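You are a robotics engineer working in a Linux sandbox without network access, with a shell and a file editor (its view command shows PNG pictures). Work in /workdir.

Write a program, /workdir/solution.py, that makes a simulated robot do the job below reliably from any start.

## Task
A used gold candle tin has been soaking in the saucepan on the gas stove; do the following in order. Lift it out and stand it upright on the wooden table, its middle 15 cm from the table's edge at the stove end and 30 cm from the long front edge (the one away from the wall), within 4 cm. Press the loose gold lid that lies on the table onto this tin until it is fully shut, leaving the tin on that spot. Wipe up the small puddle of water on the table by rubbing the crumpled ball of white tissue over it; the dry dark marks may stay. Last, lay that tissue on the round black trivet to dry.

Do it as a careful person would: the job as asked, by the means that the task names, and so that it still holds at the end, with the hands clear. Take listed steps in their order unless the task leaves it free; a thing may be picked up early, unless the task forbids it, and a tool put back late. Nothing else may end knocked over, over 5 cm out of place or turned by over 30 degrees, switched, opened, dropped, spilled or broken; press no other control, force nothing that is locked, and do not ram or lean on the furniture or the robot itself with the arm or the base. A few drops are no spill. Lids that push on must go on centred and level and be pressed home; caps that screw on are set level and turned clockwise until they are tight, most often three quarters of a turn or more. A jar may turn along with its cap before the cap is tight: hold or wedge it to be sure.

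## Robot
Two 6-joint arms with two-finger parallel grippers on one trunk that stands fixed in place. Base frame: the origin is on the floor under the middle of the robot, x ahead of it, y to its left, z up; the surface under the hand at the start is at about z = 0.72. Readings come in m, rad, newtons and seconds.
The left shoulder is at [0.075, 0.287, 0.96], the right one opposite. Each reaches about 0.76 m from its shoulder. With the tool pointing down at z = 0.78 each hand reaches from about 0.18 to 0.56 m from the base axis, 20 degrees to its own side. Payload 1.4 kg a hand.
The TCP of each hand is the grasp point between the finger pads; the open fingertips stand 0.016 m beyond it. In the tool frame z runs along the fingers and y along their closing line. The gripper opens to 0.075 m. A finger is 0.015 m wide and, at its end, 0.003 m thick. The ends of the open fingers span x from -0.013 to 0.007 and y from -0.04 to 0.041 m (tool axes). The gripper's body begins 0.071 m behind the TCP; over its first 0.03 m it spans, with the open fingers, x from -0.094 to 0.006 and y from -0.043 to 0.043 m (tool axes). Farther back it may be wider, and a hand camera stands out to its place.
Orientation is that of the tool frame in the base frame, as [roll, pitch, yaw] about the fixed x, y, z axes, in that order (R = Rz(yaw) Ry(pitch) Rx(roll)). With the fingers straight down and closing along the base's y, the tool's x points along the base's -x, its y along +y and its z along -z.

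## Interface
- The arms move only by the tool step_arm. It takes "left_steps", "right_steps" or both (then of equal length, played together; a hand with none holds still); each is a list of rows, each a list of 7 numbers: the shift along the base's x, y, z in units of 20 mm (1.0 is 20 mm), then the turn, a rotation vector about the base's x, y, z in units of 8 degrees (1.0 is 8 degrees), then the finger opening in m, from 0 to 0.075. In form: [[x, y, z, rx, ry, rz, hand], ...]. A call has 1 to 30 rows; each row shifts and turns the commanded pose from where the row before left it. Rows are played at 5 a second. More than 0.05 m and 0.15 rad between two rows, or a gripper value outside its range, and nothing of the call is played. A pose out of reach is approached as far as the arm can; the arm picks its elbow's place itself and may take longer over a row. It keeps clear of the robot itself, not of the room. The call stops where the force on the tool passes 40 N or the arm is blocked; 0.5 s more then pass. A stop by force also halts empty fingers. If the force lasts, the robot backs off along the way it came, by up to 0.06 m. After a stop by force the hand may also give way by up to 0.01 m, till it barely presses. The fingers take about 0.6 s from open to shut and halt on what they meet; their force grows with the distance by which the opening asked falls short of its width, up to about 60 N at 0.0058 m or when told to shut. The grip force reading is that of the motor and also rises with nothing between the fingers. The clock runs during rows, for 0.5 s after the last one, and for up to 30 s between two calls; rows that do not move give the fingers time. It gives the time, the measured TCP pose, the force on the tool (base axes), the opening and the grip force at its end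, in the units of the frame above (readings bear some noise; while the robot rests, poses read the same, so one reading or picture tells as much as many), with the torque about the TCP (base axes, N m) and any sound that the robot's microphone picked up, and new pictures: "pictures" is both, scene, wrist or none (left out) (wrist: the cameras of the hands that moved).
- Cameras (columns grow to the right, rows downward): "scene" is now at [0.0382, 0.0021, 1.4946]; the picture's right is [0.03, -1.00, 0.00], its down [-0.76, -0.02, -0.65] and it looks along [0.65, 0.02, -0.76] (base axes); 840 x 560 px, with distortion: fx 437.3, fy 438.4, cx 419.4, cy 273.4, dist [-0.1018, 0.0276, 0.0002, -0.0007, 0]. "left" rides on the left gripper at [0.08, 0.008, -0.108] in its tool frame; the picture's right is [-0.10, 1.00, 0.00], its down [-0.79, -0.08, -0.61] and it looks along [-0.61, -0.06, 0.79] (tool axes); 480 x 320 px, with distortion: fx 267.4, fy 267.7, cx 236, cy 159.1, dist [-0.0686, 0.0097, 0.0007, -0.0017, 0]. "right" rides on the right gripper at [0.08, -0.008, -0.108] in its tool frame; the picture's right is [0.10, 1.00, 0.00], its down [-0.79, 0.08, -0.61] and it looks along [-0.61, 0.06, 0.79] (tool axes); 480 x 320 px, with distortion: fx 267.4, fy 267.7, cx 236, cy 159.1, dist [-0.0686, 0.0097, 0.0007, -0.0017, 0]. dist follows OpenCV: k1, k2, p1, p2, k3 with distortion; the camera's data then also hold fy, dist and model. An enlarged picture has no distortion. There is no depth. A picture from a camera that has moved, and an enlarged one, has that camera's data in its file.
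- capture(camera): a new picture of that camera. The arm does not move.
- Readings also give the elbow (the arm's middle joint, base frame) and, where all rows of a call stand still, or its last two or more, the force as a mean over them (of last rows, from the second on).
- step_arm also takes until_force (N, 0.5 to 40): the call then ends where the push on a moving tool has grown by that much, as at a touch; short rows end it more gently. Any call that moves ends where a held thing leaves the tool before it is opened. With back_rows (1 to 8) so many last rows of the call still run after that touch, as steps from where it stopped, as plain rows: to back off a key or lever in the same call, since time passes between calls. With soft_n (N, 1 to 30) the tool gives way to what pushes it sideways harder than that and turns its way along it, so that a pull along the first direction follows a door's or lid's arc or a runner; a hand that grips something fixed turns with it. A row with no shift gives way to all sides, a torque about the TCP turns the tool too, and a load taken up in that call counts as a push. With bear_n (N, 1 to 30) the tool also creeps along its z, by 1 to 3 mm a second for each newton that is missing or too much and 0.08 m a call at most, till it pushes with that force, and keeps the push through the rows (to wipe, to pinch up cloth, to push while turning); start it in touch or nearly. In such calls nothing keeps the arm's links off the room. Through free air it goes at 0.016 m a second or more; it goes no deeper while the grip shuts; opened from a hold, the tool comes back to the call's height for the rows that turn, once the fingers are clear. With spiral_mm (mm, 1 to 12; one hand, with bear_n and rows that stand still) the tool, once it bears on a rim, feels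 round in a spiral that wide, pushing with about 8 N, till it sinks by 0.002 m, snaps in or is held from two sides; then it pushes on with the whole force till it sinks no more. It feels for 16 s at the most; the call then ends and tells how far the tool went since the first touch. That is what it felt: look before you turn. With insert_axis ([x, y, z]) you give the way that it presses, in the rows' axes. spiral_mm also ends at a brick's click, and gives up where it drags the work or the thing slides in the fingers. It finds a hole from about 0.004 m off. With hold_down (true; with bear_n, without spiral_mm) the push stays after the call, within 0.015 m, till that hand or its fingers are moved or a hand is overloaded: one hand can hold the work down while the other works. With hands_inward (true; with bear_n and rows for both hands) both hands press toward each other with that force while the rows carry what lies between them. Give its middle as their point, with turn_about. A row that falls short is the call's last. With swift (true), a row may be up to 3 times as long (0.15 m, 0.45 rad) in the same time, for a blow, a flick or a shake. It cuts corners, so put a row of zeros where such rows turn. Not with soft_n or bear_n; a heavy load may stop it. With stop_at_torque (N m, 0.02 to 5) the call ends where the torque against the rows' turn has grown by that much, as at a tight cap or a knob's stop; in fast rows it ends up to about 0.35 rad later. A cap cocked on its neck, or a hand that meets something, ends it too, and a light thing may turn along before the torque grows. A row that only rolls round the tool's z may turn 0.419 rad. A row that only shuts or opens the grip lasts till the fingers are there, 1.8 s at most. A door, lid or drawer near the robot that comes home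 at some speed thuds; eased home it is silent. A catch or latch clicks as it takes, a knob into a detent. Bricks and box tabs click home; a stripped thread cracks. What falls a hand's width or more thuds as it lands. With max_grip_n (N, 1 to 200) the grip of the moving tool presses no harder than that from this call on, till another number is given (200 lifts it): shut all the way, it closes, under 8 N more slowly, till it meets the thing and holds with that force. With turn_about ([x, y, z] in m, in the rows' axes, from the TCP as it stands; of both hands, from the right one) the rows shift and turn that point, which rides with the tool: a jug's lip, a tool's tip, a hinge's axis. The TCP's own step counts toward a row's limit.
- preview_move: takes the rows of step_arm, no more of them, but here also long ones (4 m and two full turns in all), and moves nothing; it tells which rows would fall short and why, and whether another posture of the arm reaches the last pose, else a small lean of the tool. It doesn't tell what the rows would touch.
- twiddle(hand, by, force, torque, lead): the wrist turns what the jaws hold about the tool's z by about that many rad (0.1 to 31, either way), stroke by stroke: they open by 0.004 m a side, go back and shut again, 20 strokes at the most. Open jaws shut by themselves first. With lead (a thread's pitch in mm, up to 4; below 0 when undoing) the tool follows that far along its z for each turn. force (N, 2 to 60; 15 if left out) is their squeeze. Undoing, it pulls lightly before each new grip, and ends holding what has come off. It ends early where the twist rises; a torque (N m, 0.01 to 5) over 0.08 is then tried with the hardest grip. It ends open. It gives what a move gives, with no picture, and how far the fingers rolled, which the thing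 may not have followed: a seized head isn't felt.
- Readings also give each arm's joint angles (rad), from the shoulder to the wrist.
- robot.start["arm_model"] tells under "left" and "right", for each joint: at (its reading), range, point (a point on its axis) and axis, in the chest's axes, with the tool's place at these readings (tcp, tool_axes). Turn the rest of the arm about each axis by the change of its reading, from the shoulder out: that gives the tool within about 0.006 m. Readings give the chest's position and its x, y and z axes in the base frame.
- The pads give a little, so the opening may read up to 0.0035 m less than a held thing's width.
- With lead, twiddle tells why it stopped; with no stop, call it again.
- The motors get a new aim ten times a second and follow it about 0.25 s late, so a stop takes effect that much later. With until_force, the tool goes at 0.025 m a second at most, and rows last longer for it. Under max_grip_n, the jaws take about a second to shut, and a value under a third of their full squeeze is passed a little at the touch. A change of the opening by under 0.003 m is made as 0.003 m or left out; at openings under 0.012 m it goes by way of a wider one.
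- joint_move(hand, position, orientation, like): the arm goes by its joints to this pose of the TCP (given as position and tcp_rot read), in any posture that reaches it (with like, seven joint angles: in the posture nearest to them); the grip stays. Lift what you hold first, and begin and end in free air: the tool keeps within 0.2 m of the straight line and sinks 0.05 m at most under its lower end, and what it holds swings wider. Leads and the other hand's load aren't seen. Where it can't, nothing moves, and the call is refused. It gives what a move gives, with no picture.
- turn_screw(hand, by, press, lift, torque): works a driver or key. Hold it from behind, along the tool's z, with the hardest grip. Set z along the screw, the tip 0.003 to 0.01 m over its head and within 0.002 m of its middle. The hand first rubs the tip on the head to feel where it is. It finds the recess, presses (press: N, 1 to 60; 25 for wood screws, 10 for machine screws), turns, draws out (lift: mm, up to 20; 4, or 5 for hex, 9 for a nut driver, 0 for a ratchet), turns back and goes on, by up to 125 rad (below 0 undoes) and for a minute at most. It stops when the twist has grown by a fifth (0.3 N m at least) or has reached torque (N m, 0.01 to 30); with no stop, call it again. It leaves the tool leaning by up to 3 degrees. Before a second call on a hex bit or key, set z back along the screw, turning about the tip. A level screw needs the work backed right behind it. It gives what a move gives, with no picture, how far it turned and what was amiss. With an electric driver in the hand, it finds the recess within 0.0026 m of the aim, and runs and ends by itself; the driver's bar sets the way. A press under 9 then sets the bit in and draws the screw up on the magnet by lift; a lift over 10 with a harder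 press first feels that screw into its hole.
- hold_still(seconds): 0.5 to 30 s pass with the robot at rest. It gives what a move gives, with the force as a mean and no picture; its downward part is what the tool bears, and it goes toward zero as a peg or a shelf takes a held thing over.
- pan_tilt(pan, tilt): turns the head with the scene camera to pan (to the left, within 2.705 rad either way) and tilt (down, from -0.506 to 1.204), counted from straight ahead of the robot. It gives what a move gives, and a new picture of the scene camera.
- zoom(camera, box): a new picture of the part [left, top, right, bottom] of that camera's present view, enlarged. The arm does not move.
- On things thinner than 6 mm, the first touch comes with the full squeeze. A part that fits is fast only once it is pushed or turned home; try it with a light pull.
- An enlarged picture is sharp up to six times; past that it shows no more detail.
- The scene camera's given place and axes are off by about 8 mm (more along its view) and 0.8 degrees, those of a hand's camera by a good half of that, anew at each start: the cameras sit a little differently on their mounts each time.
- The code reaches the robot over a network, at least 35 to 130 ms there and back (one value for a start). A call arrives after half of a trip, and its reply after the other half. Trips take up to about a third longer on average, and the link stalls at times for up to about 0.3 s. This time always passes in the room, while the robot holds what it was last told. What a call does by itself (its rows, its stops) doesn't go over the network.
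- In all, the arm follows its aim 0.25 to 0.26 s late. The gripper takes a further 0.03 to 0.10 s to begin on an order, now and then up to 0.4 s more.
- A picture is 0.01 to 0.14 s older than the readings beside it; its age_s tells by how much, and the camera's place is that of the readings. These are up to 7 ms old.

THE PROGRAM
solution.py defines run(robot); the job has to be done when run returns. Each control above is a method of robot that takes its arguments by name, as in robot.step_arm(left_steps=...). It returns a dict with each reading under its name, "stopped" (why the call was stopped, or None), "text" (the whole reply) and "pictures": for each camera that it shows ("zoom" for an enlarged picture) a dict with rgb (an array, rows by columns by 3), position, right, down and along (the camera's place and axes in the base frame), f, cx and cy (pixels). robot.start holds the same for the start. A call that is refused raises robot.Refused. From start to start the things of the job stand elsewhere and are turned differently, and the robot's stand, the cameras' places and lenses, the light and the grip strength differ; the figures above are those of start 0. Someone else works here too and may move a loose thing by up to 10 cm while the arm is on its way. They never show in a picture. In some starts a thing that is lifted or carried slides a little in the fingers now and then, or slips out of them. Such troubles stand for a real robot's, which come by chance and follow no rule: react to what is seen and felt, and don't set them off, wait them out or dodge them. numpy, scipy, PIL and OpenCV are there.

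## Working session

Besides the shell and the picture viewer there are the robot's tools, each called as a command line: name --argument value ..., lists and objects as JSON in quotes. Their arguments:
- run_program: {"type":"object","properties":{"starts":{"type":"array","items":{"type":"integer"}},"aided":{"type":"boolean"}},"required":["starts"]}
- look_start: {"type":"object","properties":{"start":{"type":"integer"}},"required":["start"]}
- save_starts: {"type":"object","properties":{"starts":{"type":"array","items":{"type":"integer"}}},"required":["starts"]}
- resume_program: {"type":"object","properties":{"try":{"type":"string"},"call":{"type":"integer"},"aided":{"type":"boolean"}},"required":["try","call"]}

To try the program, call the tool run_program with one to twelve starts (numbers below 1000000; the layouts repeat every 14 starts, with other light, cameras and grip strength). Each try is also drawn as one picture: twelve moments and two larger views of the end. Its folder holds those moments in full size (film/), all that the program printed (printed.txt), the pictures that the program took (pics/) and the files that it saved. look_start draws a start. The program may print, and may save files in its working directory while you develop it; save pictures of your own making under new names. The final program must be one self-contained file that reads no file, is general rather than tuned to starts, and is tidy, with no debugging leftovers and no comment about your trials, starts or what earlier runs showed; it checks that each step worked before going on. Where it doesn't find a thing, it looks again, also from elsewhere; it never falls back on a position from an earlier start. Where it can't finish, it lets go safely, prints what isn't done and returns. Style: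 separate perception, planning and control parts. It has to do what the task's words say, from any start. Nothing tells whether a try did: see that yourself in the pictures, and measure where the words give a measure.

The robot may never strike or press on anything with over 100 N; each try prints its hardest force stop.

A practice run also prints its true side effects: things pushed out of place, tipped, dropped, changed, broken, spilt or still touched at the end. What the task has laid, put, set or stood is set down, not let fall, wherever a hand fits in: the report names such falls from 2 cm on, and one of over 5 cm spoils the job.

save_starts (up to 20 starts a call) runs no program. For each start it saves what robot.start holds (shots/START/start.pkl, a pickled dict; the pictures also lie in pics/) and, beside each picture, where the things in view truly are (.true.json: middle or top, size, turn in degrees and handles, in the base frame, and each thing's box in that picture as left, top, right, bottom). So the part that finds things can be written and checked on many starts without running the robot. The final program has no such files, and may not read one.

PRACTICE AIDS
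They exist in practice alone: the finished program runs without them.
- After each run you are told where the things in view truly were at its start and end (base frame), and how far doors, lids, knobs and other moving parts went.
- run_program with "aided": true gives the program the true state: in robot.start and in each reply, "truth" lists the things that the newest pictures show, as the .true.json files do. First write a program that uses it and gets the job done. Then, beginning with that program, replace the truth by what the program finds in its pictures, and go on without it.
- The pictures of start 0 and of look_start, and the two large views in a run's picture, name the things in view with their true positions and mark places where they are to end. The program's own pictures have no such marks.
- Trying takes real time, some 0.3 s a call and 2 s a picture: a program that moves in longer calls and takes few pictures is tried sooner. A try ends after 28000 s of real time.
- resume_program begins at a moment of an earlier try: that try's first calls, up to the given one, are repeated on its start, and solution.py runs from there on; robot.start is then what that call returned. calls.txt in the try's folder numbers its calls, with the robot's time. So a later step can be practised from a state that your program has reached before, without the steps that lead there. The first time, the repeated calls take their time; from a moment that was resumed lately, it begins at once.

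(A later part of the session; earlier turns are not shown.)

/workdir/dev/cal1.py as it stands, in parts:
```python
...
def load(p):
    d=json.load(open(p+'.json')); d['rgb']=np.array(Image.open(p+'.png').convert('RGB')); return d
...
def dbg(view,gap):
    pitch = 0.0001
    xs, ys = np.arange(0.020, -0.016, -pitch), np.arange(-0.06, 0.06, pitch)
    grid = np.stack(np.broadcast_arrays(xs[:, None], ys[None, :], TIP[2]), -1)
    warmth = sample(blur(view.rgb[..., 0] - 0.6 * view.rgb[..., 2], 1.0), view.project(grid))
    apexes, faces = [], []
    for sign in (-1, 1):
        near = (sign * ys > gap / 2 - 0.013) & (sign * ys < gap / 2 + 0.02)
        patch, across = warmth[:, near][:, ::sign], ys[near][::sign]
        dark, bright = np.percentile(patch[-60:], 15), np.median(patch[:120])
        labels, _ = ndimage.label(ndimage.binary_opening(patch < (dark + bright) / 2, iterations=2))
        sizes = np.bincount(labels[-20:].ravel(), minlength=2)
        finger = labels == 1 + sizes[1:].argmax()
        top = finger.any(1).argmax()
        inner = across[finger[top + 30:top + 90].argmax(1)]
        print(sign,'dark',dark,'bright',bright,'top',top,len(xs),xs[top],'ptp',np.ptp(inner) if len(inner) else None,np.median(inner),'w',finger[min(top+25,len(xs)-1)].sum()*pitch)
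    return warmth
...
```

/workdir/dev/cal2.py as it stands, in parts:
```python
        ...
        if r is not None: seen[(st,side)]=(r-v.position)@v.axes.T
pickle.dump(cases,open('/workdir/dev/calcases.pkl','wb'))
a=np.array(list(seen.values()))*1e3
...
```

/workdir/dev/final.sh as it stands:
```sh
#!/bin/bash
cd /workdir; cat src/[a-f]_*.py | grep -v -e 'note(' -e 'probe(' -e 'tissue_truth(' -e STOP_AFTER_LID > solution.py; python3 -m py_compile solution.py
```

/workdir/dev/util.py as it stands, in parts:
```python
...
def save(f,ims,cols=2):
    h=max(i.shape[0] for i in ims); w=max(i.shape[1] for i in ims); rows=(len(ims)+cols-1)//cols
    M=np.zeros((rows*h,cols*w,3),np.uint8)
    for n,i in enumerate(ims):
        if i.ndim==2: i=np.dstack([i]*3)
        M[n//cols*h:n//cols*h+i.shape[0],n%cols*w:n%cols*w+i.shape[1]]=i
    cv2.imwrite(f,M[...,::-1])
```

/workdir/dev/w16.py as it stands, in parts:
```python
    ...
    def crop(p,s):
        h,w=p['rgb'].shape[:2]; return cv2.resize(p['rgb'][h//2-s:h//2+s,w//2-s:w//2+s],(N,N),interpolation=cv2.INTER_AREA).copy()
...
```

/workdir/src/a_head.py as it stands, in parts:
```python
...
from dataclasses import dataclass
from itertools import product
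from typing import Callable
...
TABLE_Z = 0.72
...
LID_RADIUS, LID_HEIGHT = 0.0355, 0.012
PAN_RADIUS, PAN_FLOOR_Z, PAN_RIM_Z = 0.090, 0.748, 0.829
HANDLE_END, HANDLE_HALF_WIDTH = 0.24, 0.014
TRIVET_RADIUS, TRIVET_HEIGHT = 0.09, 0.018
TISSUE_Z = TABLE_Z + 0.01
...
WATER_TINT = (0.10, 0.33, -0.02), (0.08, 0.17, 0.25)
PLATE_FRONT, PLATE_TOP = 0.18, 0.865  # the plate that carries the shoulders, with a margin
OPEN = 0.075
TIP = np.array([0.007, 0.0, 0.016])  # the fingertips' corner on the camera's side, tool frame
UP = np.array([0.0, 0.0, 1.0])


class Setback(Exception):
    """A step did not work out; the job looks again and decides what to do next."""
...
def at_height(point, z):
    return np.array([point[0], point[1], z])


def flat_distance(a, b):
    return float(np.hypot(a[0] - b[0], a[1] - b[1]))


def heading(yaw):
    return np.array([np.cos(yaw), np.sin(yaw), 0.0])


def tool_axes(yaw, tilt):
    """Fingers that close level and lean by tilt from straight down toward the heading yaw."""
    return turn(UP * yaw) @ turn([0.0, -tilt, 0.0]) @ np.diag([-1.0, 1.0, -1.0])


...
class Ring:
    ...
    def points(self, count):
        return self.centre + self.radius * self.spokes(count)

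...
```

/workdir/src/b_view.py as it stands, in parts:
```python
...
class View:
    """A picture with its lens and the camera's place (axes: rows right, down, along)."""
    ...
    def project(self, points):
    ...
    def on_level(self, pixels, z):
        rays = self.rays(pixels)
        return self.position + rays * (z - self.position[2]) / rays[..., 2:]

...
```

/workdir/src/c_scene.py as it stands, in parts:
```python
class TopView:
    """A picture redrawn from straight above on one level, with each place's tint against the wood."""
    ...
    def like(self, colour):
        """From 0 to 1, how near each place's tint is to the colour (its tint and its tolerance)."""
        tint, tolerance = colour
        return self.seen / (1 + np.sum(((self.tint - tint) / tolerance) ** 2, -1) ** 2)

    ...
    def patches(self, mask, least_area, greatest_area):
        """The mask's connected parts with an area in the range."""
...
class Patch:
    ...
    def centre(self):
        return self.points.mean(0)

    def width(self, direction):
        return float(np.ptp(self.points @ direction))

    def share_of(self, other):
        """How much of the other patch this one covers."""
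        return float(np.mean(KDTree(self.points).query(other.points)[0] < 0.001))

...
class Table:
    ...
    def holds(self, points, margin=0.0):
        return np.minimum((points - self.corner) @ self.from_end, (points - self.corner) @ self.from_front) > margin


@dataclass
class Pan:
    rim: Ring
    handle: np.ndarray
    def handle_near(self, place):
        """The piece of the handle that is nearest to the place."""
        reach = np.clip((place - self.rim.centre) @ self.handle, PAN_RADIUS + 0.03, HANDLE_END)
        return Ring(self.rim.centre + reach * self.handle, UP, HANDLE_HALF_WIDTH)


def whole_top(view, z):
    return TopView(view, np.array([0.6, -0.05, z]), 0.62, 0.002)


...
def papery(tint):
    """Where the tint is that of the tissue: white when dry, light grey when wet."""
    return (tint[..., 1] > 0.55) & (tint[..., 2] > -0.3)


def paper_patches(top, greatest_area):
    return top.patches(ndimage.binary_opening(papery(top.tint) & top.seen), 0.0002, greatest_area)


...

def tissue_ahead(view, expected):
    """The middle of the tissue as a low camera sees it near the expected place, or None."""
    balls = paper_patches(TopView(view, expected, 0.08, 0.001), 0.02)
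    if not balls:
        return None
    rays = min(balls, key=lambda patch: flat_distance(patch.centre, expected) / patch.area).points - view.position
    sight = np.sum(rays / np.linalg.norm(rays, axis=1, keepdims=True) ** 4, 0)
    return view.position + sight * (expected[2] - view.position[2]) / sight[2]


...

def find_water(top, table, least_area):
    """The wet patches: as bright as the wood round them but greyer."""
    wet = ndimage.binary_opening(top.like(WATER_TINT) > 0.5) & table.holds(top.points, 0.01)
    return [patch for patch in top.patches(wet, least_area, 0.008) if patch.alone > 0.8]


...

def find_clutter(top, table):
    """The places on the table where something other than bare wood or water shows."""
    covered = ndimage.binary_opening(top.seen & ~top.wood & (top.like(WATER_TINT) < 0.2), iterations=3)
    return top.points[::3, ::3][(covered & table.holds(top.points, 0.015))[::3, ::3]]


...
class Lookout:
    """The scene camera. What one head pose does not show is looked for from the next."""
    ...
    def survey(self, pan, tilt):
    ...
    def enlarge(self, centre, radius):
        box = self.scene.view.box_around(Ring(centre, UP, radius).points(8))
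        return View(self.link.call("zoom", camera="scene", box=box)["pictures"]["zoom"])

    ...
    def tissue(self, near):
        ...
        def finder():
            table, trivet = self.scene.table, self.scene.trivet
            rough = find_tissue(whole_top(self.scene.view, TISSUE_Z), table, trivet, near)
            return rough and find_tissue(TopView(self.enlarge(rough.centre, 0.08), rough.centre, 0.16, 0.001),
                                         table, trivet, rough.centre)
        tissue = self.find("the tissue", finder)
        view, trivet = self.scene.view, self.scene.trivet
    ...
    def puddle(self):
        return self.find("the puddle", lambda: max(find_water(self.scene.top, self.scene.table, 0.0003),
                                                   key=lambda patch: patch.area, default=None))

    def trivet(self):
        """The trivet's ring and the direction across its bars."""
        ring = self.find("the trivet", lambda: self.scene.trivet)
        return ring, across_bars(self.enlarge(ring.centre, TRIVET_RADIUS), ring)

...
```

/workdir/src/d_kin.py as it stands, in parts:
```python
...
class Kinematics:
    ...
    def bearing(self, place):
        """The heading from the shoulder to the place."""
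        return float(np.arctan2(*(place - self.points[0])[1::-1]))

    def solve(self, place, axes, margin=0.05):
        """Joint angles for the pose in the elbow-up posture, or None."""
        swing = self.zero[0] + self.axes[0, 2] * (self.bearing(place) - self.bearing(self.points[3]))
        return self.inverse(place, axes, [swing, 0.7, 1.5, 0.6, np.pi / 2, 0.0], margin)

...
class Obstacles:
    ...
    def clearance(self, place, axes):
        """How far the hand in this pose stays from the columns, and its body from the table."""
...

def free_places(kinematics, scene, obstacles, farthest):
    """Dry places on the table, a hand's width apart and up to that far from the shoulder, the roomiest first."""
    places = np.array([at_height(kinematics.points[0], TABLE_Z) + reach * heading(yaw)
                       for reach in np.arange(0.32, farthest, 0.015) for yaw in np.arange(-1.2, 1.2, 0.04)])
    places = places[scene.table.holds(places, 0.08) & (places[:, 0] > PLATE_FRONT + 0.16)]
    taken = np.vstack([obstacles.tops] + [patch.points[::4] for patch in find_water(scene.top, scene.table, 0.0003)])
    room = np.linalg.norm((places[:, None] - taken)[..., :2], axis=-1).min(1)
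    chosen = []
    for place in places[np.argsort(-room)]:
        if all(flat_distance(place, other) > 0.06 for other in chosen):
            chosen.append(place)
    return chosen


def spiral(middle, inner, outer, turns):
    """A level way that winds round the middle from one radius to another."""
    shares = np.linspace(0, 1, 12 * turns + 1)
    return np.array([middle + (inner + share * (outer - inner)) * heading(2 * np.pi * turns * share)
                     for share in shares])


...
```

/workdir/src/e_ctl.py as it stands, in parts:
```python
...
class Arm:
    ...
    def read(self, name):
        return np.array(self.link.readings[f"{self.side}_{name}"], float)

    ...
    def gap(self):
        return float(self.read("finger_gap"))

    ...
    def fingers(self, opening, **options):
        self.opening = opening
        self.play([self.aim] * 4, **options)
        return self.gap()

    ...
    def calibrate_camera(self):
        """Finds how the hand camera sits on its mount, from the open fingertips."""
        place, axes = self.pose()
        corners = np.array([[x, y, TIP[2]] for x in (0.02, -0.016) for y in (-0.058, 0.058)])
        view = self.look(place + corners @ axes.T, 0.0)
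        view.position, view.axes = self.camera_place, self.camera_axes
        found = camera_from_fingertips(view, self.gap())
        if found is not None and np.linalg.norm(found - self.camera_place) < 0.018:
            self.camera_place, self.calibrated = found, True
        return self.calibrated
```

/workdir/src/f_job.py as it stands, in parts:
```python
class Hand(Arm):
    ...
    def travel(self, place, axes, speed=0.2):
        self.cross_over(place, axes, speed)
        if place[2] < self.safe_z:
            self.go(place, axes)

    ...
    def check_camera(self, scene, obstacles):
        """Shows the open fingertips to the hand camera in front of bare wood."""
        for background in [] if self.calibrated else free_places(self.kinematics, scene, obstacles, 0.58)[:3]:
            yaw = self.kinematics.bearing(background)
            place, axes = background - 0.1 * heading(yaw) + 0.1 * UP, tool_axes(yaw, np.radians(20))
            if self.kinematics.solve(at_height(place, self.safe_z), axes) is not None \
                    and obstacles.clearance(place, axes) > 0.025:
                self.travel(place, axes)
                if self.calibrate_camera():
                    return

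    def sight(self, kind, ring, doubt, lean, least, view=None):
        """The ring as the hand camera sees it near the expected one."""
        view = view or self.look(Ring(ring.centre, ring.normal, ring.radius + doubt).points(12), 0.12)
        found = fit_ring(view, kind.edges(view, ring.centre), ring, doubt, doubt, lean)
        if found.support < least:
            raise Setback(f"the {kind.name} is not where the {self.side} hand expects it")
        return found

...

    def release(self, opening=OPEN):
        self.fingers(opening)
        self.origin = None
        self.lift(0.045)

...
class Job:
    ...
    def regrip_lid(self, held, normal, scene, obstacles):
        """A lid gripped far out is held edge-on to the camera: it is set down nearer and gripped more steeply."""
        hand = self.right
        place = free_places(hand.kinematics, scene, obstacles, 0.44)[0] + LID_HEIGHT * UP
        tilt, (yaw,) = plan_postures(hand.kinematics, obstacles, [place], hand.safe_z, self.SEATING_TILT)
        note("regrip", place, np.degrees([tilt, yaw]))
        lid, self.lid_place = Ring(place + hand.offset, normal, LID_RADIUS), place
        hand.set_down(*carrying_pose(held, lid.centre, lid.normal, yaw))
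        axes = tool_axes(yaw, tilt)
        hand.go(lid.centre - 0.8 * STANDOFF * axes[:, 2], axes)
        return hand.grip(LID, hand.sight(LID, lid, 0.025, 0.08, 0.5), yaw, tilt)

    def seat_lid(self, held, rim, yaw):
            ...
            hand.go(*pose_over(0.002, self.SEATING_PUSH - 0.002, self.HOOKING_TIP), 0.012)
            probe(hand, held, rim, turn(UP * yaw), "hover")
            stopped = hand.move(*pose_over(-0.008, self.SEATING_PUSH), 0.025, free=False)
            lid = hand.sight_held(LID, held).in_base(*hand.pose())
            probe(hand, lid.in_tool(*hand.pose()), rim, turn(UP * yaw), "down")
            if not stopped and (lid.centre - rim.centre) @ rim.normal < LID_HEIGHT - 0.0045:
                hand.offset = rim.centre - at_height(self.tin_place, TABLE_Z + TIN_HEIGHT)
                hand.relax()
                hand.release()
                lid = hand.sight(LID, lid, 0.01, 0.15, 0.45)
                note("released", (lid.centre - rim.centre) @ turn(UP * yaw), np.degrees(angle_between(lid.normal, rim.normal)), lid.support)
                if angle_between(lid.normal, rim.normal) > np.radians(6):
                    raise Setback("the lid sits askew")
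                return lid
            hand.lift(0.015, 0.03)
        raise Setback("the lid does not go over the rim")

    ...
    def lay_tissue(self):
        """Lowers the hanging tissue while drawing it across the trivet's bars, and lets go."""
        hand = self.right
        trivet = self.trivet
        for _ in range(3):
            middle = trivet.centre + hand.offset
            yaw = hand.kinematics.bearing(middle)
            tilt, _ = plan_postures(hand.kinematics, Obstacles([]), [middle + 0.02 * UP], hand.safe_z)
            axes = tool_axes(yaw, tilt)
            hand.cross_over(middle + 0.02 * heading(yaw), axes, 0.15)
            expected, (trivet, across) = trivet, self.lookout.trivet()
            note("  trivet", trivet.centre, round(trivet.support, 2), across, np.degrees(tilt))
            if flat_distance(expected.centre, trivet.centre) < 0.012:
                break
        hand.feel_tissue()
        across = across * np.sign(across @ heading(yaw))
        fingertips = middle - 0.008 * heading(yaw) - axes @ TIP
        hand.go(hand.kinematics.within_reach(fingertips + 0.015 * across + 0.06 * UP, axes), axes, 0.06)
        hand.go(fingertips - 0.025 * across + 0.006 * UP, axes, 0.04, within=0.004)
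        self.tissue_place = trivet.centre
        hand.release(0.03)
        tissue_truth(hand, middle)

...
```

```bash
cd /workdir; python3 - <<'EOF'
from PIL import Image
import glob
d='runs/074_start130/pics/'
a=Image.open(d+'139_scene.png').convert('RGB'); b=Image.open(d+'266_scene.png').convert('RGB')
W=Image.new('RGB',(1680,1120)); W.paste(a,(0,0)); W.paste(b,(840,0))
W.paste(a.crop((350,40,700,273)).resize((840,560),Image.BICUBIC),(0,560)); W.paste(b.crop((350,40,700,273)).resize((840,560),Image.BICUBIC),(840,560))
W.save('dev/a.png')
EOF
ls runs/074_start130/pics/*.png | tr '\n' ' ' | sed 's#runs/074_start130/pics/##g'; ls runs/074_start130
```

```text
000_left.png 000_right.png 000_scene.png 004_scene.png 005_zoom.png 009_zoom.png 014_zoom.png 016_zoom.png 018_zoom.png 023_zoom.png 028_zoom.png 045_scene.png 046_zoom.png 047_scene.png 048_zoom.png 052_zoom.png 057_zoom.png 059_zoom.png 062_zoom.png 064_zoom.png 087_zoom.png 089_zoom.png 091_zoom.png 096_zoom.png 102_zoom.png 104_zoom.png 111_zoom.png 116_zoom.png 135_scene.png 136_zoom.png 137_scene.png 138_zoom.png 139_scene.png 140_zoom.png 141_scene.png 144_right.png 146_right.png 181_scene.png 182_zoom.png 183_scene.png 184_zoom.png 185_scene.png 186_zoom.png 189_right.png 191_right.png 222_scene.png 223_zoom.png 224_scene.png 225_zoom.png 226_scene.png 227_zoom.png 230_right.png 232_right.png 264_scene.png 265_zoom.png 266_scene.png 267_zoom.png 268_scene.png 269_scene.png 270_scene.png 271_scene.png 272_zoom.png 273_scene.png 274_zoom.png 275_scene.png 276_scene.png 277_scene.png 278_scene.png 279_zoom.png 280_scene.png 281_zoom.png 282_scene.png 283_scene.png 284_scene.png 285_scene.png 286_zoom.png 287_scene.png 288_zoom.png 289_scene.png 290_scene.png 291_scene.png 292_scene.png 293_zoom.png 294_scene.png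 295_zoom.png 296_scene.png 297_scene.png 298_scene.png 299_scene.png 300_zoom.png 301_scene.png 302_zoom.png 303_scene.png 304_scene.png 305_scene.png calls.txt
film
film.png
pics
printed.txt
solution.py
```

View /workdir/dev/a.png

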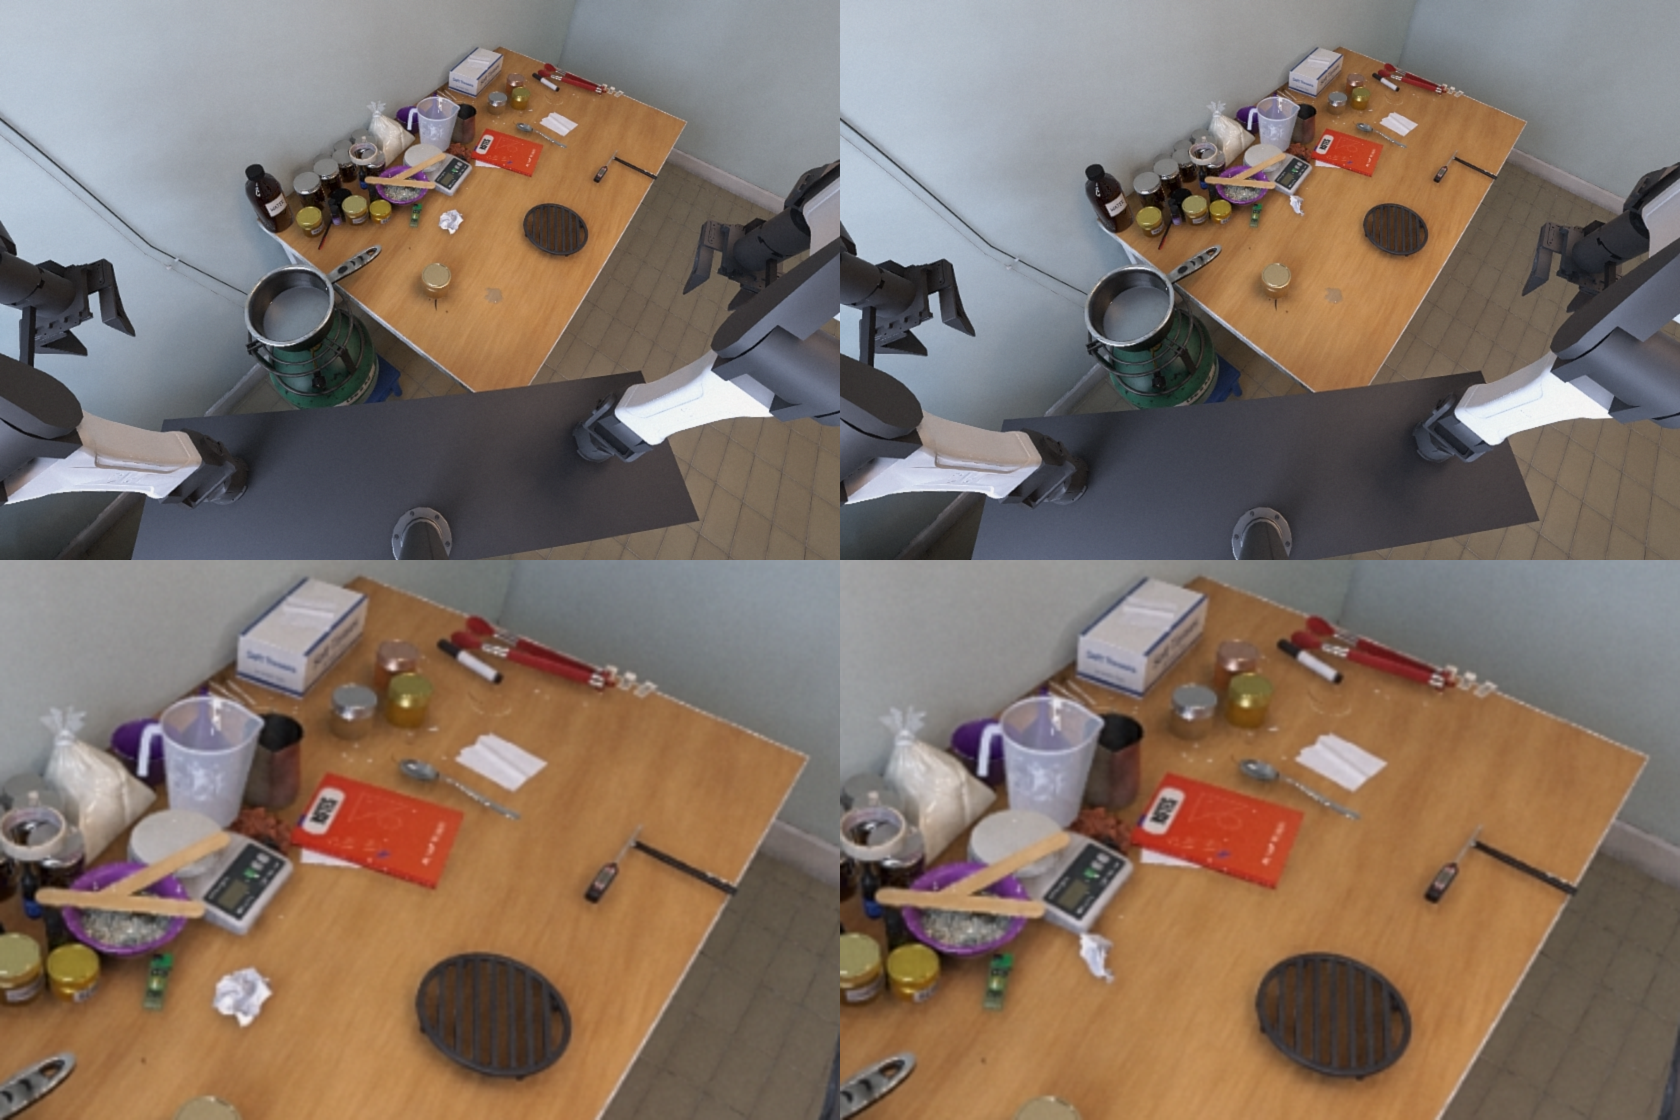

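```bash
cd /workdir; cat > dev/pud2.py <<'EOF'
import glob, os, sys, pickle
sys.path.insert(0,'/workdir/dev')
from cal1 import *
from types import SimpleNamespace
from multiprocessing import Pool
def one(run):
    cur=[None]
    L=Lookout(SimpleNamespace(call=lambda *a,**k:{'pictures':{'scene':cur[0]}}))
    out=[]
    for j in sorted(glob.glob(f'{run}/pics/*_scene.json'))[1:4]:
        cur[0]=load(j[:-5])
        if not L.survey(0,0): continue
        s=L.scene; top=s.top
        for p in find_water(s.top,s.table,0.0003):
            d=KDTree(p.points).query(top.points,distance_upper_bound=0.02)[0]
            inside=np.median(top.tint[d<0.0005],0); ring=np.median(top.tint[(d>0.005)&(d<0.012)],0)
            out.append((run[14:],j[-14:-11],p.centre[:2].round(3),round(flat_distance(p.centre,s.table.spot),2),round(p.area*1e4,1),round(p.alone,2),(inside-ring).round(2)))
    return out
runs={}
for run in sorted(glob.glob('/workdir/runs/0[3-9]*_start*')):
    if len(glob.glob(run+'/pics/*_scene.json'))>3 and os.path.exists(run+'/pics/004_scene.png'): runs[int(run.split('start')[1])]=run
with Pool(2) as P:
    res=P.map(one,list(runs.values()))
allr=[r for o in res for r in o]
pickle.dump((runs,allr),open('/workdir/dev/pud2.pkl','wb'))
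print(len(runs),len(allr))
near=[r for r in allr if r[3]<0.4]
c=np.array([r[6] for r in near]); print('near',len(near),c.min(0),c.max(0),min(r[5] for r in near),max(r[3] for r in near),min(r[4] for r in near),max(r[4] for r in near))
for r in allr:
    if r[3]>=0.3 or r[5]<0.95 or r[6][1]<0.22 or not 9<r[4]<16: print(r)
EOF
time python3 dev/pud2.py
cat > dev/tis1.py <<'EOF'
import glob, os, sys, pickle
sys.path.insert(0,'/workdir/dev')
from cal1 import *
ims=[]
for n in ('141','266','275','289'):
    v=View(load(f'/workdir/runs/074_start130/pics/{n}_scene'))
    top=whole_top(v,TISSUE_Z)
    m=ndimage.binary_opening(papery(top.tint)&top.seen)
    sl=np.s_[270:480,170:400]
    ims.append(cv2.resize((m[sl]*255).astype(np.uint8)[::-1,::-1],None,fx=2,fy=2,interpolation=0))
Image.fromarray(np.hstack(ims)).save('/workdir/dev/a.png')
EOF
python3 dev/tis1.py
```

```text
57 173
near 171 [ 0.06  0.23 -0.06] [ 0.08  0.27 -0.03] 0.99 0.14 11.4 13.8
('074_start130', '004', array([ 1.03 , -0.565]), 0.73, np.float64(17.9), 0.85, array([0.1 , 0.32, 0.05], dtype=float32))
('074_start130', '045', array([ 1.03 , -0.565]), 0.73, np.float64(17.2), 0.83, array([0.1 , 0.31, 0.03], dtype=float32))
real	0m42.073s
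user	1m10.830s
sys	0m3.713s
```

View /workdir/dev/a.png

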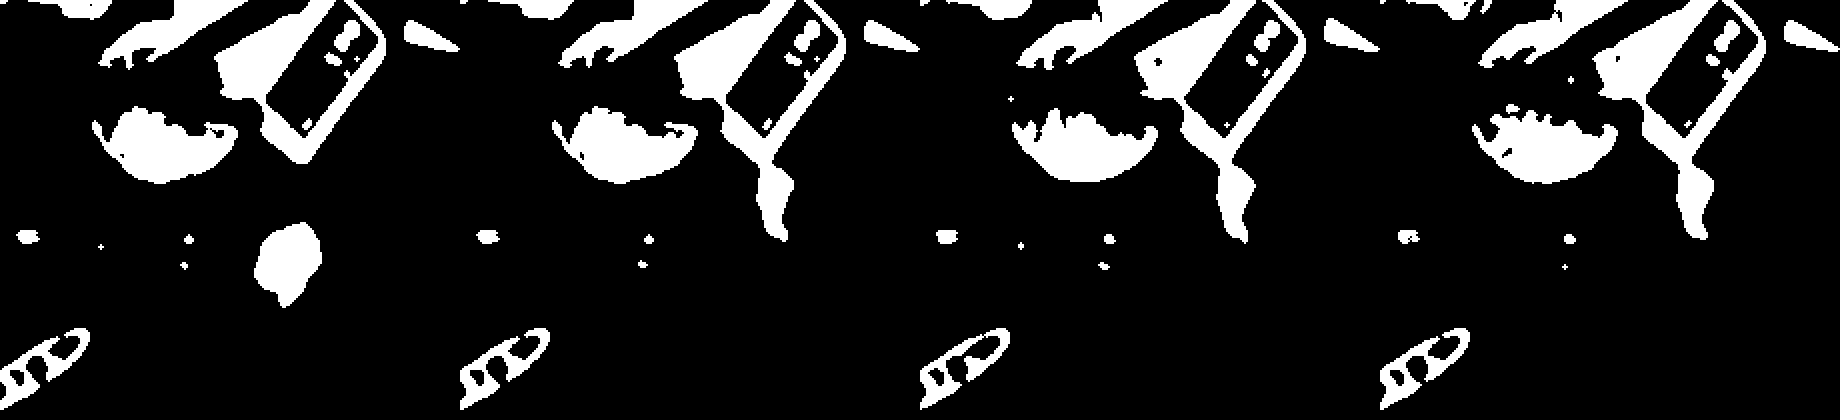

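```bash
cd /workdir; cat > dev/t9.py <<'EOF'
import sys
sys.path.insert(0,'/workdir/dev')
from cal1 import *
from types import SimpleNamespace
p=load('/workdir/runs/074_start130/pics/141_scene')
L=Lookout(SimpleNamespace(call=lambda *a,**k:{'pictures':{'scene':p}})); L.survey(0,0); s=L.scene
im=p['rgb'].copy(); im2=im.copy()
for q in find_water(s.top,s.table,0.0003):
    px=np.rint(s.view.project(q.points)).astype(int); print(px.mean(0)); im2[px[:,1],px[:,0]]=(0,255,0)
Image.fromarray(np.hstack([cv2.resize(i[80:320,440:680],None,fx=2.5,fy=2.5) for i in (im,im2)])).save('/workdir/dev/a.png')
EOF
python3 dev/t9.py
```

```text
[493.21172638 295.18892508]
[549.75845411 138.23188406]
```

View /workdir/dev/a.png

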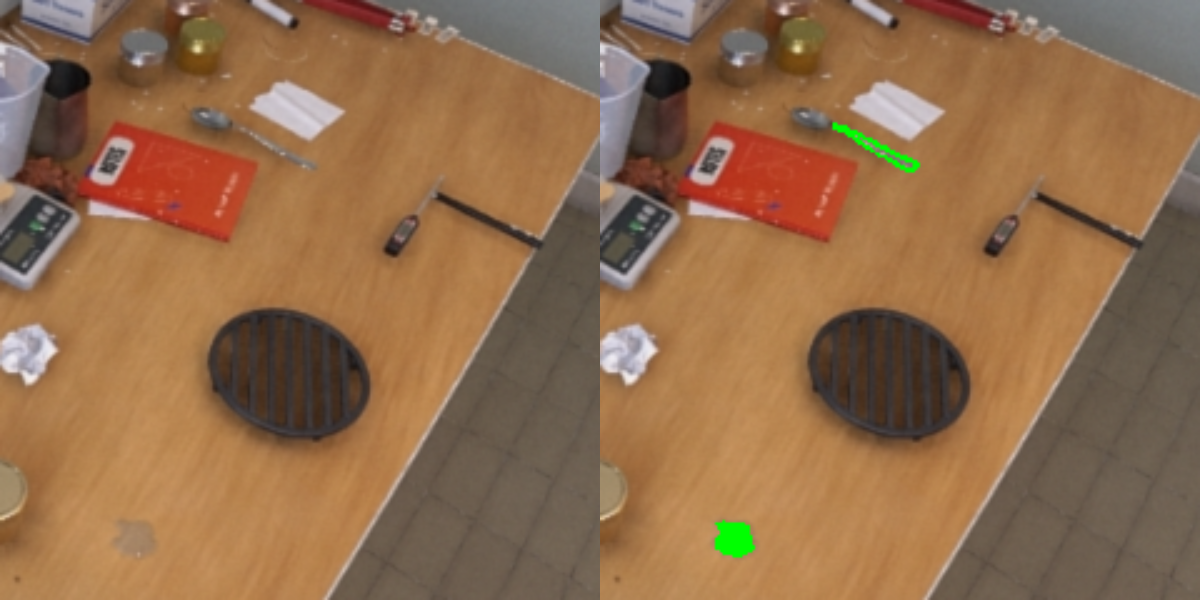

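```bash
cd /workdir; cat > dev/cal3.py <<'EOF'
import sys,pickle
sys.path.insert(0,'/workdir/dev')
from cal1 import *
cases=pickle.load(open('/workdir/dev/calcases.pkl','rb'))
bad=[c for c in cases if c[3] is None and int(c[0][14:17])>=53 and c[1]!=128]
ims=[]
for c in bad:
    im=load(c[0][:-5])['rgb'].copy(); cv2.putText(im,c[0][14:-10],(5,20),0,0.6,(0,255,0),2); ims.append(cv2.resize(im,(360,240)))
while len(ims)%5: ims.append(0*ims[0])
Image.fromarray(np.vstack([np.hstack(ims[i:i+5]) for i in range(0,len(ims),5)])).save('/workdir/dev/a.png')
EOF
python3 dev/cal3.py
```

```text
(no output)
```

View /workdir/dev/a.png

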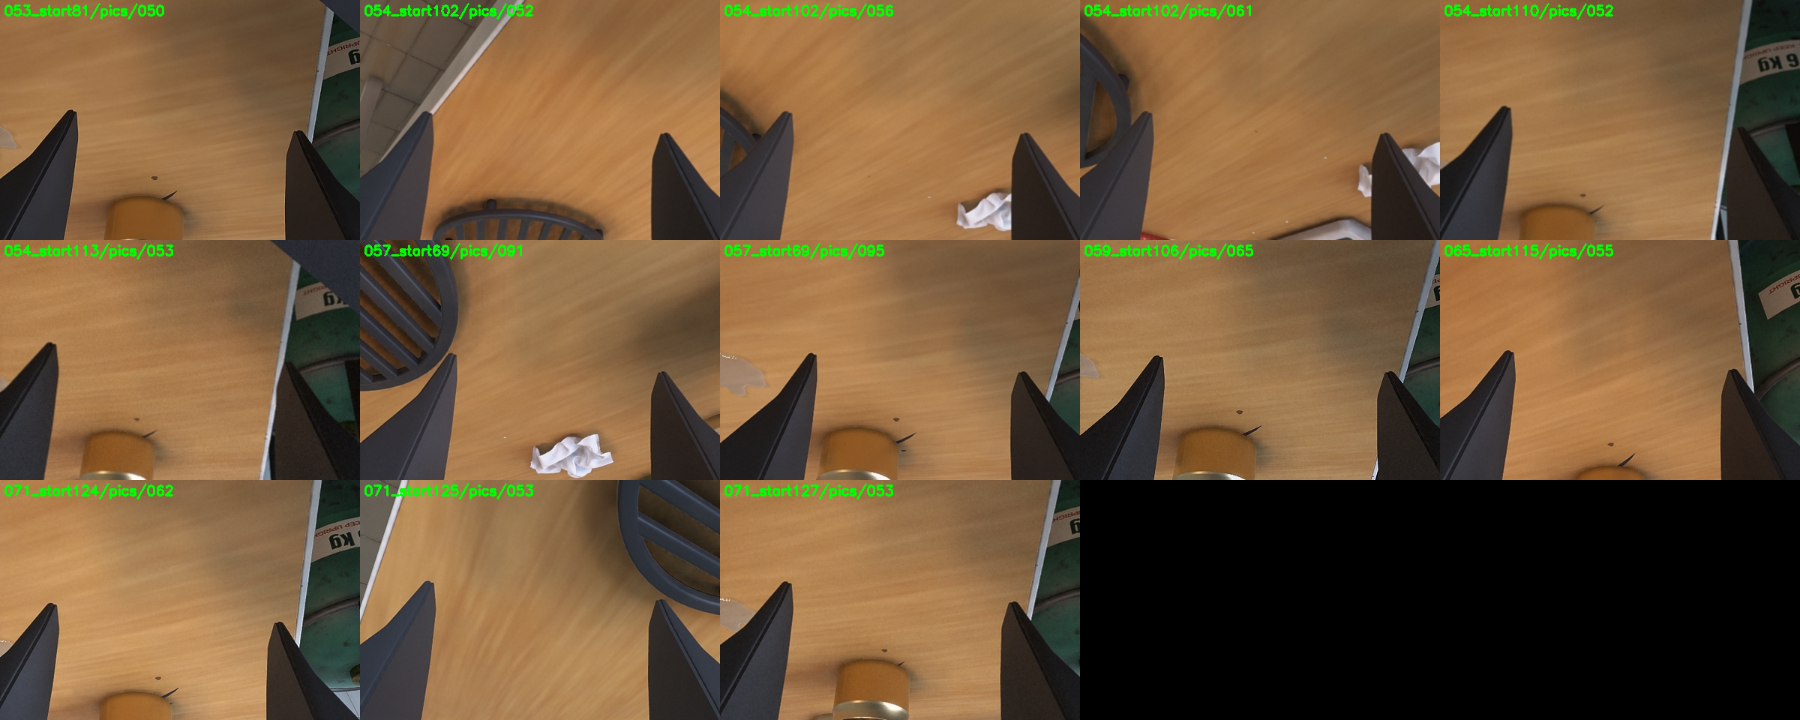

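```bash
cd /workdir; cp -r src dev/src_v3; python3 - <<'EOF'
import re
def sub(path, old, new):
    s=open(path).read(); assert s.count(old)==1,(path,old,s.count(old)); open(path,'w').write(s.replace(old,new))

# ---- camera check
sub('src/b_view.py','''    xs, ys = np.arange(0.020, -0.016, -pitch), np.arange(-0.06, 0.06, pitch)
''','''    xs, ys = np.arange(TIP_WINDOW[0], -TIP_WINDOW[0], -pitch), np.arange(-TIP_WINDOW[1], TIP_WINDOW[1], pitch)
''')
sub('src/b_view.py','''        near = (sign * ys > gap / 2 - 0.013) & (sign * ys < gap / 2 + 0.02)
''','''        near = sign * ys > gap / 2 - 0.016
''')
sub('src/a_head.py','''UP = np.array([0.0, 0.0, 1.0])
''','''TIP_WINDOW = 0.022, 0.062  # how far along the tool's x and y an unchecked hand camera may see the open fingertips
UP = np.array([0.0, 0.0, 1.0])
''')
sub('src/e_ctl.py','''        corners = np.array([[x, y, TIP[2]] for x in (0.02, -0.016) for y in (-0.058, 0.058)])
''','''        corners = np.array(list(product((-1, 1), (-1, 1), (1,)))) * [*TIP_WINDOW, TIP[2]]
''')
sub('src/e_ctl.py','''self.camera_place) < 0.018:''','''self.camera_place) < 0.035:''')
s=open('src/d_kin.py').read()
a=s.index('def free_places'); b=s.index('def spiral')
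s=s[:a]+'''def fan(kinematics, z, nearest, farthest):
    """Places on a level ahead of the shoulder, between two distances from it."""
    return np.array([at_height(kinematics.points[0], z) + reach * heading(yaw)
                     for reach in np.arange(nearest, farthest, 0.015) for yaw in np.arange(-1.2, 1.2, 0.04)])


def free_place(kinematics, scene, obstacles):
    """The roomiest dry place on the table near the shoulder."""
    places = fan(kinematics, TABLE_Z, 0.32, 0.44)
    places = places[scene.table.holds(places, 0.08) & (places[:, 0] > PLATE_FRONT + 0.16)]
    if len(places) == 0:
        raise Setback("there is no free place near the hand")
    taken = np.vstack([obstacles.tops] + [patch.points[::4] for patch in find_water(scene.top, scene.table)])
    return places[np.linalg.norm((places[:, None] - taken)[..., :2], axis=-1).min(1).argmax()]


def camera_checks(kinematics, camera_place, scene, obstacles, top):
    """Poses in which the hand camera has bare wood behind both fingertips, those with the most of it first."""
    rays = np.array(list(product((-0.004, 0.012), (-0.05, -0.034, 0.034, 0.05), TIP[2:]))) - camera_place
    not_bare = KDTree(scene.top.points[~bare_wood(scene.top, scene.table)])
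    options = []
    for place in fan(kinematics, TABLE_Z + 0.1, 0.24, 0.5):
        axes = tool_axes(kinematics.bearing(place), np.radians(20))
        eye, sights = place + axes @ camera_place, rays @ axes.T
        if place[0] > PLATE_FRONT + 0.08:
            options.append((not_bare.query(eye + sights * (TABLE_Z - eye[2]) / sights[:, 2:])[0].min(), place, axes))
    tried = []
    for _, place, axes in sorted(options, key=lambda option: -option[0]):
        if all(flat_distance(place, other) > 0.04 for other in tried) and obstacles.clearance(place, axes) > 0.025 \\
                and kinematics.solve(at_height(place, top), axes) is not None:
            tried.append(place)
            yield place, axes


'''+s[b:]
open('src/d_kin.py','w').write(s)
s=open('src/f_job.py').read()
a=s.index('        for background in [] if'); b=s.index('    def sight(self')
s=s[:a]+'''        poses = camera_checks(self.kinematics, self.camera_place, scene, obstacles, self.safe_z)
        for pose in [] if self.calibrated else islice(poses, 4):
            self.travel(*pose)
            if self.calibrate_camera():
                return

'''+s[b:]
open('src/f_job.py','w').write(s)
sub('src/a_head.py','from itertools import product','from itertools import islice, product')
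sub('src/f_job.py','free_places(hand.kinematics, scene, obstacles, 0.44)[0] + LID_HEIGHT','free_place(hand.kinematics, scene, obstacles) + LID_HEIGHT')

# ---- water
sub('src/c_scene.py','''def find_water(top, table, least_area):
    """The wet patches: as bright as the wood round them but greyer."""
    wet = ndimage.binary_opening(top.like(WATER_TINT) > 0.5) & table.holds(top.points, 0.01)
    return [patch for patch in top.patches(wet, least_area, 0.008) if patch.alone > 0.8]
''','''def find_water(top, table):
    """The puddles: as bright as the wood round them but greyer, and not long and thin as shiny cutlery is."""
    wet = ndimage.binary_opening(top.like(WATER_TINT) > 0.5) & table.holds(top.points, 0.01)
    return [patch for patch in top.patches(wet, 0.0003, 0.008)
            if patch.alone > 0.8 and table.at_hand(patch.centre) and patch.area > 0.25 * patch.widths().max() ** 2]
''')
sub('src/c_scene.py','''    def width(self, direction):
        return float(np.ptp(self.points @ direction))
''','''    def widths(self):
        return np.array([np.ptp(self.points @ heading(yaw)) for yaw in np.arange(4) * np.pi / 4])
''')
sub('src/c_scene.py','''(points - self.corner) @ self.from_front) > margin
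''','''(points - self.corner) @ self.from_front) > margin

    def at_hand(self, point):
        """Whether the point lies on the part of the table at which the robot stands."""
        return self.holds(point, 0.01) and flat_distance(point, self.spot) < 0.55
''')
sub('src/c_scene.py','max(find_water(self.scene.top, self.scene.table, 0.0003),','max(find_water(self.scene.top, self.scene.table),')
sub('src/c_scene.py','''def find_clutter(top, table):''','''def bare_wood(top, table):
    """Where the table shows nothing but its wood and specks."""
    return ndimage.binary_closing(top.wood, iterations=2) & table.holds(top.points)


def find_clutter(top, table):''')

# ---- tissue
s=open('src/c_scene.py').read()
a=s.index('def paper_patches'); b=s.index('def tissue_ahead')
s=s[:a]+'''def paper_patches(top, greatest_area, neck=0.0):
    """The white patches, parted wherever they are narrower than the neck."""
    size = 2 * max(round(neck / 2 / top.pitch), 1) + 1
    brush = cv2.getStructuringElement(cv2.MORPH_ELLIPSE, (size, size))
    return top.patches(ndimage.binary_opening(papery(top.tint) & top.seen, brush), 0.0002, greatest_area)


def find_tissue(top, scene, near):
    """Of the small white patches that lie by themselves or on the trivet, the one nearest to a place."""
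    def cost(patch):
        on_trivet = scene.trivet and flat_distance(patch.centre, scene.trivet.centre) < TRIVET_RADIUS + 0.03
        return flat_distance(patch.centre, near) + (0.0 if on_trivet else 0.5 * (1 - patch.alone))

    def fits(patch):
        raised = scene.view.on_level(scene.view.project(patch.centre), PAN_RIM_Z)
        return scene.table.at_hand(patch.centre) and 0.012 < patch.widths().min() and patch.widths().max() < 0.13 \\
            and flat_distance(raised, scene.pan.handle_near(raised).centre) > HANDLE_HALF_WIDTH

    whole = [patch for patch in paper_patches(top, 0.007) if fits(patch)]
    parted = [part for part in paper_patches(top, 0.007, 0.02)
              if fits(part) and part.alone > 0.65 and all(patch.share_of(part) < 0.5 for patch in whole)]
    return min((patch for patch in whole + parted if cost(patch) < 0.55), key=cost, default=None)


'''+s[b:]
open('src/c_scene.py','w').write(s)
sub('src/c_scene.py','''            table, trivet = self.scene.table, self.scene.trivet
            rough = find_tissue(whole_top(self.scene.view, TISSUE_Z), table, trivet, near)
            return rough and find_tissue(TopView(self.enlarge(rough.centre, 0.08), rough.centre, 0.16, 0.001),
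                                         table, trivet, rough.centre)
''','''            rough = find_tissue(whole_top(self.scene.view, TISSUE_Z), self.scene, near)
            return rough and find_tissue(TopView(self.enlarge(rough.centre, 0.08), rough.centre, 0.16, 0.001),
                                         self.scene, rough.centre)
''')
sub('src/f_job.py','''    def release(self, opening=OPEN):
        self.fingers(opening)
''','''    def release(self):
        """Opens no wider than needed, since the fingers would drag a tissue along, and rises."""
        self.fingers(min(self.gap() + 0.028, OPEN))
''')
sub('src/f_job.py','hand.release(0.03)','hand.release()')
EOF
dev/final.sh; grep -n 'width(' solution.py; awk 'length>120' solution.py
cp dev/final_v3.py.txt dev/sol_v3.py
cat > dev/reg1.py <<'EOF'
import glob, os, sys, pickle, time
sys.path.insert(0,'/workdir/dev')
from cal1 import *
import sol_v3 as O
from types import SimpleNamespace
from multiprocessing import Pool
def one(run):
    cur=[None]; link=SimpleNamespace(call=lambda *a,**k:{'pictures':{'scene':cur[0]}})
    L=Lookout(link); out=[]
    js=sorted(glob.glob(f'{run}/pics/*_scene.json'))[1:]
    if '074_start130' in run: js=js[:24]
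    else: js=js[:1]+js[3:5]+js[-1:]
    for j in js:
        cur[0]=load(j[:-5])
        if not L.survey(0,0): continue
        s=L.scene
        near=s.trivet.centre if j==js[-1] and s.trivet else s.table.spot
        t0=time.process_time(); n=find_tissue(whole_top(s.view,TISSUE_Z),s,near); dt=time.process_time()-t0
        o=O.find_tissue(O.whole_top(s.view,TISSUE_Z),s.table,s.trivet,near)
        if (n is None)!=(o is None) or (n and flat_distance(n.centre,o.centre)>1e-4) or n is None:
            out.append((j[14:],'tissue',o and o.centre.round(3),n and (n.centre.round(3),round(n.alone,2)),round(dt,1)))
        wn=[round(p.area*1e4,1) for p in find_water(s.top,s.table)]; wo=[round(p.area*1e4,1) for p in O.find_water(s.top,s.table,0.0003)]
        if wn!=wo and j!=js[-1]: out.append((j[14:],'water',wo,wn))
    return out
runs,_=pickle.load(open('/workdir/dev/pud2.pkl','rb'))
with Pool(2) as P: res=P.map(one,list(runs.values()))
for o in res:
    for r in o: print(str(r).replace('np.float64','').replace('array',''))
EOF
time python3 dev/reg1.py
```

```text
('057_start16/pics/028_scene.json', 'tissue', ([0.573, 0.078, 0.73 ]), None, 0.4)
('074_start130/pics/004_scene.json', 'water', [(11.9), (17.9)], [(11.9)])
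('074_start130/pics/045_scene.json', 'water', [(12.0), (17.2)], [(12.0)])
('074_start130/pics/135_scene.json', 'water', [(12.4), (16.6)], [(12.4)])
('074_start130/pics/137_scene.json', 'water', [(12.3), (28.4)], [(12.3)])
('074_start130/pics/139_scene.json', 'water', [(12.5), (16.8)], [(12.5)])
('074_start130/pics/141_scene.json', 'water', [(12.3), (16.6)], [(12.3)])
('074_start130/pics/181_scene.json', 'water', [(12.3), (16.8)], [(12.3)])
('074_start130/pics/183_scene.json', 'water', [(12.3), (16.9)], [(12.3)])
('074_start130/pics/185_scene.json', 'water', [(12.4), (16.8)], [(12.4)])
('074_start130/pics/222_scene.json', 'water', [(12.3), (28.5)], [(12.3)])
('074_start130/pics/224_scene.json', 'water', [(12.3), (28.2)], [(12.3)])
('074_start130/pics/264_scene.json', 'tissue', None, None, 0.4)
('074_start130/pics/264_scene.json', 'water', [(12.4), (16.7)], [(12.4)])
('074_start130/pics/266_scene.json', 'tissue', None, None, 0.4)
('074_start130/pics/266_scene.json', 'water', [(12.4), (28.4)], [(12.4)])
('074_start130/pics/268_scene.json', 'tissue', None, None, 0.4)
('074_start130/pics/268_scene.json', 'water', [(12.4), (16.8)], [(12.4)])
('074_start130/pics/269_scene.json', 'tissue', None, (([ 0.746, -0.18 ,  0.73 ]), 0.68), 0.4)
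('074_start130/pics/270_scene.json', 'tissue', None, (([ 0.746, -0.19 ,  0.73 ]), 0.66), 0.3)
('074_start130/pics/270_scene.json', 'water', [(12.2), (29.7)], [(12.2)])
('074_start130/pics/271_scene.json', 'tissue', ([0.585, 0.061, 0.73 ]), None, 0.4)
('074_start130/pics/273_scene.json', 'tissue', ([0.584, 0.062, 0.73 ]), None, 0.4)
('074_start130/pics/275_scene.json', 'tissue', ([0.584, 0.061, 0.73 ]), None, 0.4)
('074_start130/pics/276_scene.json', 'tissue', ([0.575, 0.09 , 0.73 ]), (([ 0.746, -0.18 ,  0.73 ]), 0.65), 0.4)
('074_start130/pics/277_scene.json', 'tissue', None, None, 0.3)
('074_start130/pics/277_scene.json', 'water', [(12.3), (29.9)], [(12.3)])
('074_start130/pics/278_scene.json', 'tissue', None, None, 0.4)
real	2m32.472s
user	4m4.157s
sys	0m5.725s
```

```bash
cd /workdir; python3 - <<'EOF'
def sub(path, old, new):
    s=open(path).read(); assert s.count(old)==1,(path,old,s.count(old)); open(path,'w').write(s.replace(old,new))
s=open('src/c_scene.py').read()
a=s.index('def paper_patches'); b=s.index('def find_tissue')
s=s[:a]+'''def paper_patches(top, greatest_area, neck=None):
    """The white patches; with a neck, those that hang together by less than its width are parted."""
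    white = ndimage.binary_opening(papery(top.tint) & top.seen)
    if neck:
        cores, _ = ndimage.label(ndimage.distance_transform_edt(white) * top.pitch > neck / 2)
        nearest = cores[tuple(ndimage.distance_transform_edt(cores == 0, return_indices=True)[1])]
        white &= ndimage.maximum_filter(nearest, 3) == nearest
    return top.patches(white, 0.0002, greatest_area)


'''+s[b:]
open('src/c_scene.py','w').write(s)
sub('src/c_scene.py','part.alone > 0.65','part.alone > 0.6')
EOF
dev/final.sh; cat > dev/t9.py <<'EOF'
import sys,glob
sys.path.insert(0,'/workdir/dev')
from cal1 import *
from types import SimpleNamespace
cur=[0]
L=Lookout(SimpleNamespace(call=lambda *a,**k:{'pictures':{'scene':cur[0]}}))
for n in ('141','264','269','270','271'):
    cur[0]=load(f'/workdir/runs/074_start130/pics/{n}_scene'); L.survey(0,0); s=L.scene
    top=whole_top(s.view,TISSUE_Z)
    print(n,[(p.centre[:2].round(3).tolist(),round(p.alone,2),int(p.area*1e4)) for p in paper_patches(top,0.007,0.02) if p.alone>0.35 and s.table.at_hand(p.centre)])
    t=find_tissue(top,s,s.table.spot); print('  ->',t and t.centre)
    t=find_tissue(TopView(s.view,t.centre,0.16,0.001),s,t.centre); print('  ->',t and t.centre)
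top=TopView(s.view,np.array([0.35,-0.2,0.73]),0.03,0.001)
print(paper_patches(top,0.007,0.02))
EOF
python3 dev/t9.py
```

```text
141 [([0.551, 0.122], 0.45, 42), ([0.677, -0.159], 0.92, 38), ([0.818, -0.2], 0.36, 11), ([0.881, -0.243], 0.35, 8)]
  -> [ 0.67714616 -0.15947213  0.73      ]
  -> [ 0.67722194 -0.15948273  0.73      ]
264 [([0.552, 0.122], 0.45, 42), ([0.739, -0.185], 0.79, 18)]
  -> [ 0.7393617  -0.18518723  0.73      ]
  -> [ 0.73942373 -0.18521718  0.73      ]
269 [([0.552, 0.125], 0.46, 42), ([0.738, -0.181], 0.83, 19), ([0.818, -0.196], 0.36, 11), ([0.88, -0.239], 0.36, 8), ([0.907, -0.276], 0.37, 2)]
  -> [ 0.73752965 -0.18115337  0.73      ]
  -> [ 0.73760375 -0.18112987  0.73      ]
270 [([0.548, 0.122], 0.47, 46), ([0.739, -0.19], 0.81, 19), ([0.908, -0.288], 0.4, 2)]
  -> [ 0.73851775 -0.1903382   0.73      ]
  -> [ 0.73909836 -0.19036153  0.73      ]
271 [([0.585, 0.061], 0.51, 8), ([0.739, -0.185], 0.81, 19), ([0.902, -0.297], 0.39, 9)]
  -> [ 0.73905417 -0.18549167  0.73      ]
  -> [ 0.7397617  -0.18532855  0.73      ]
[]
```

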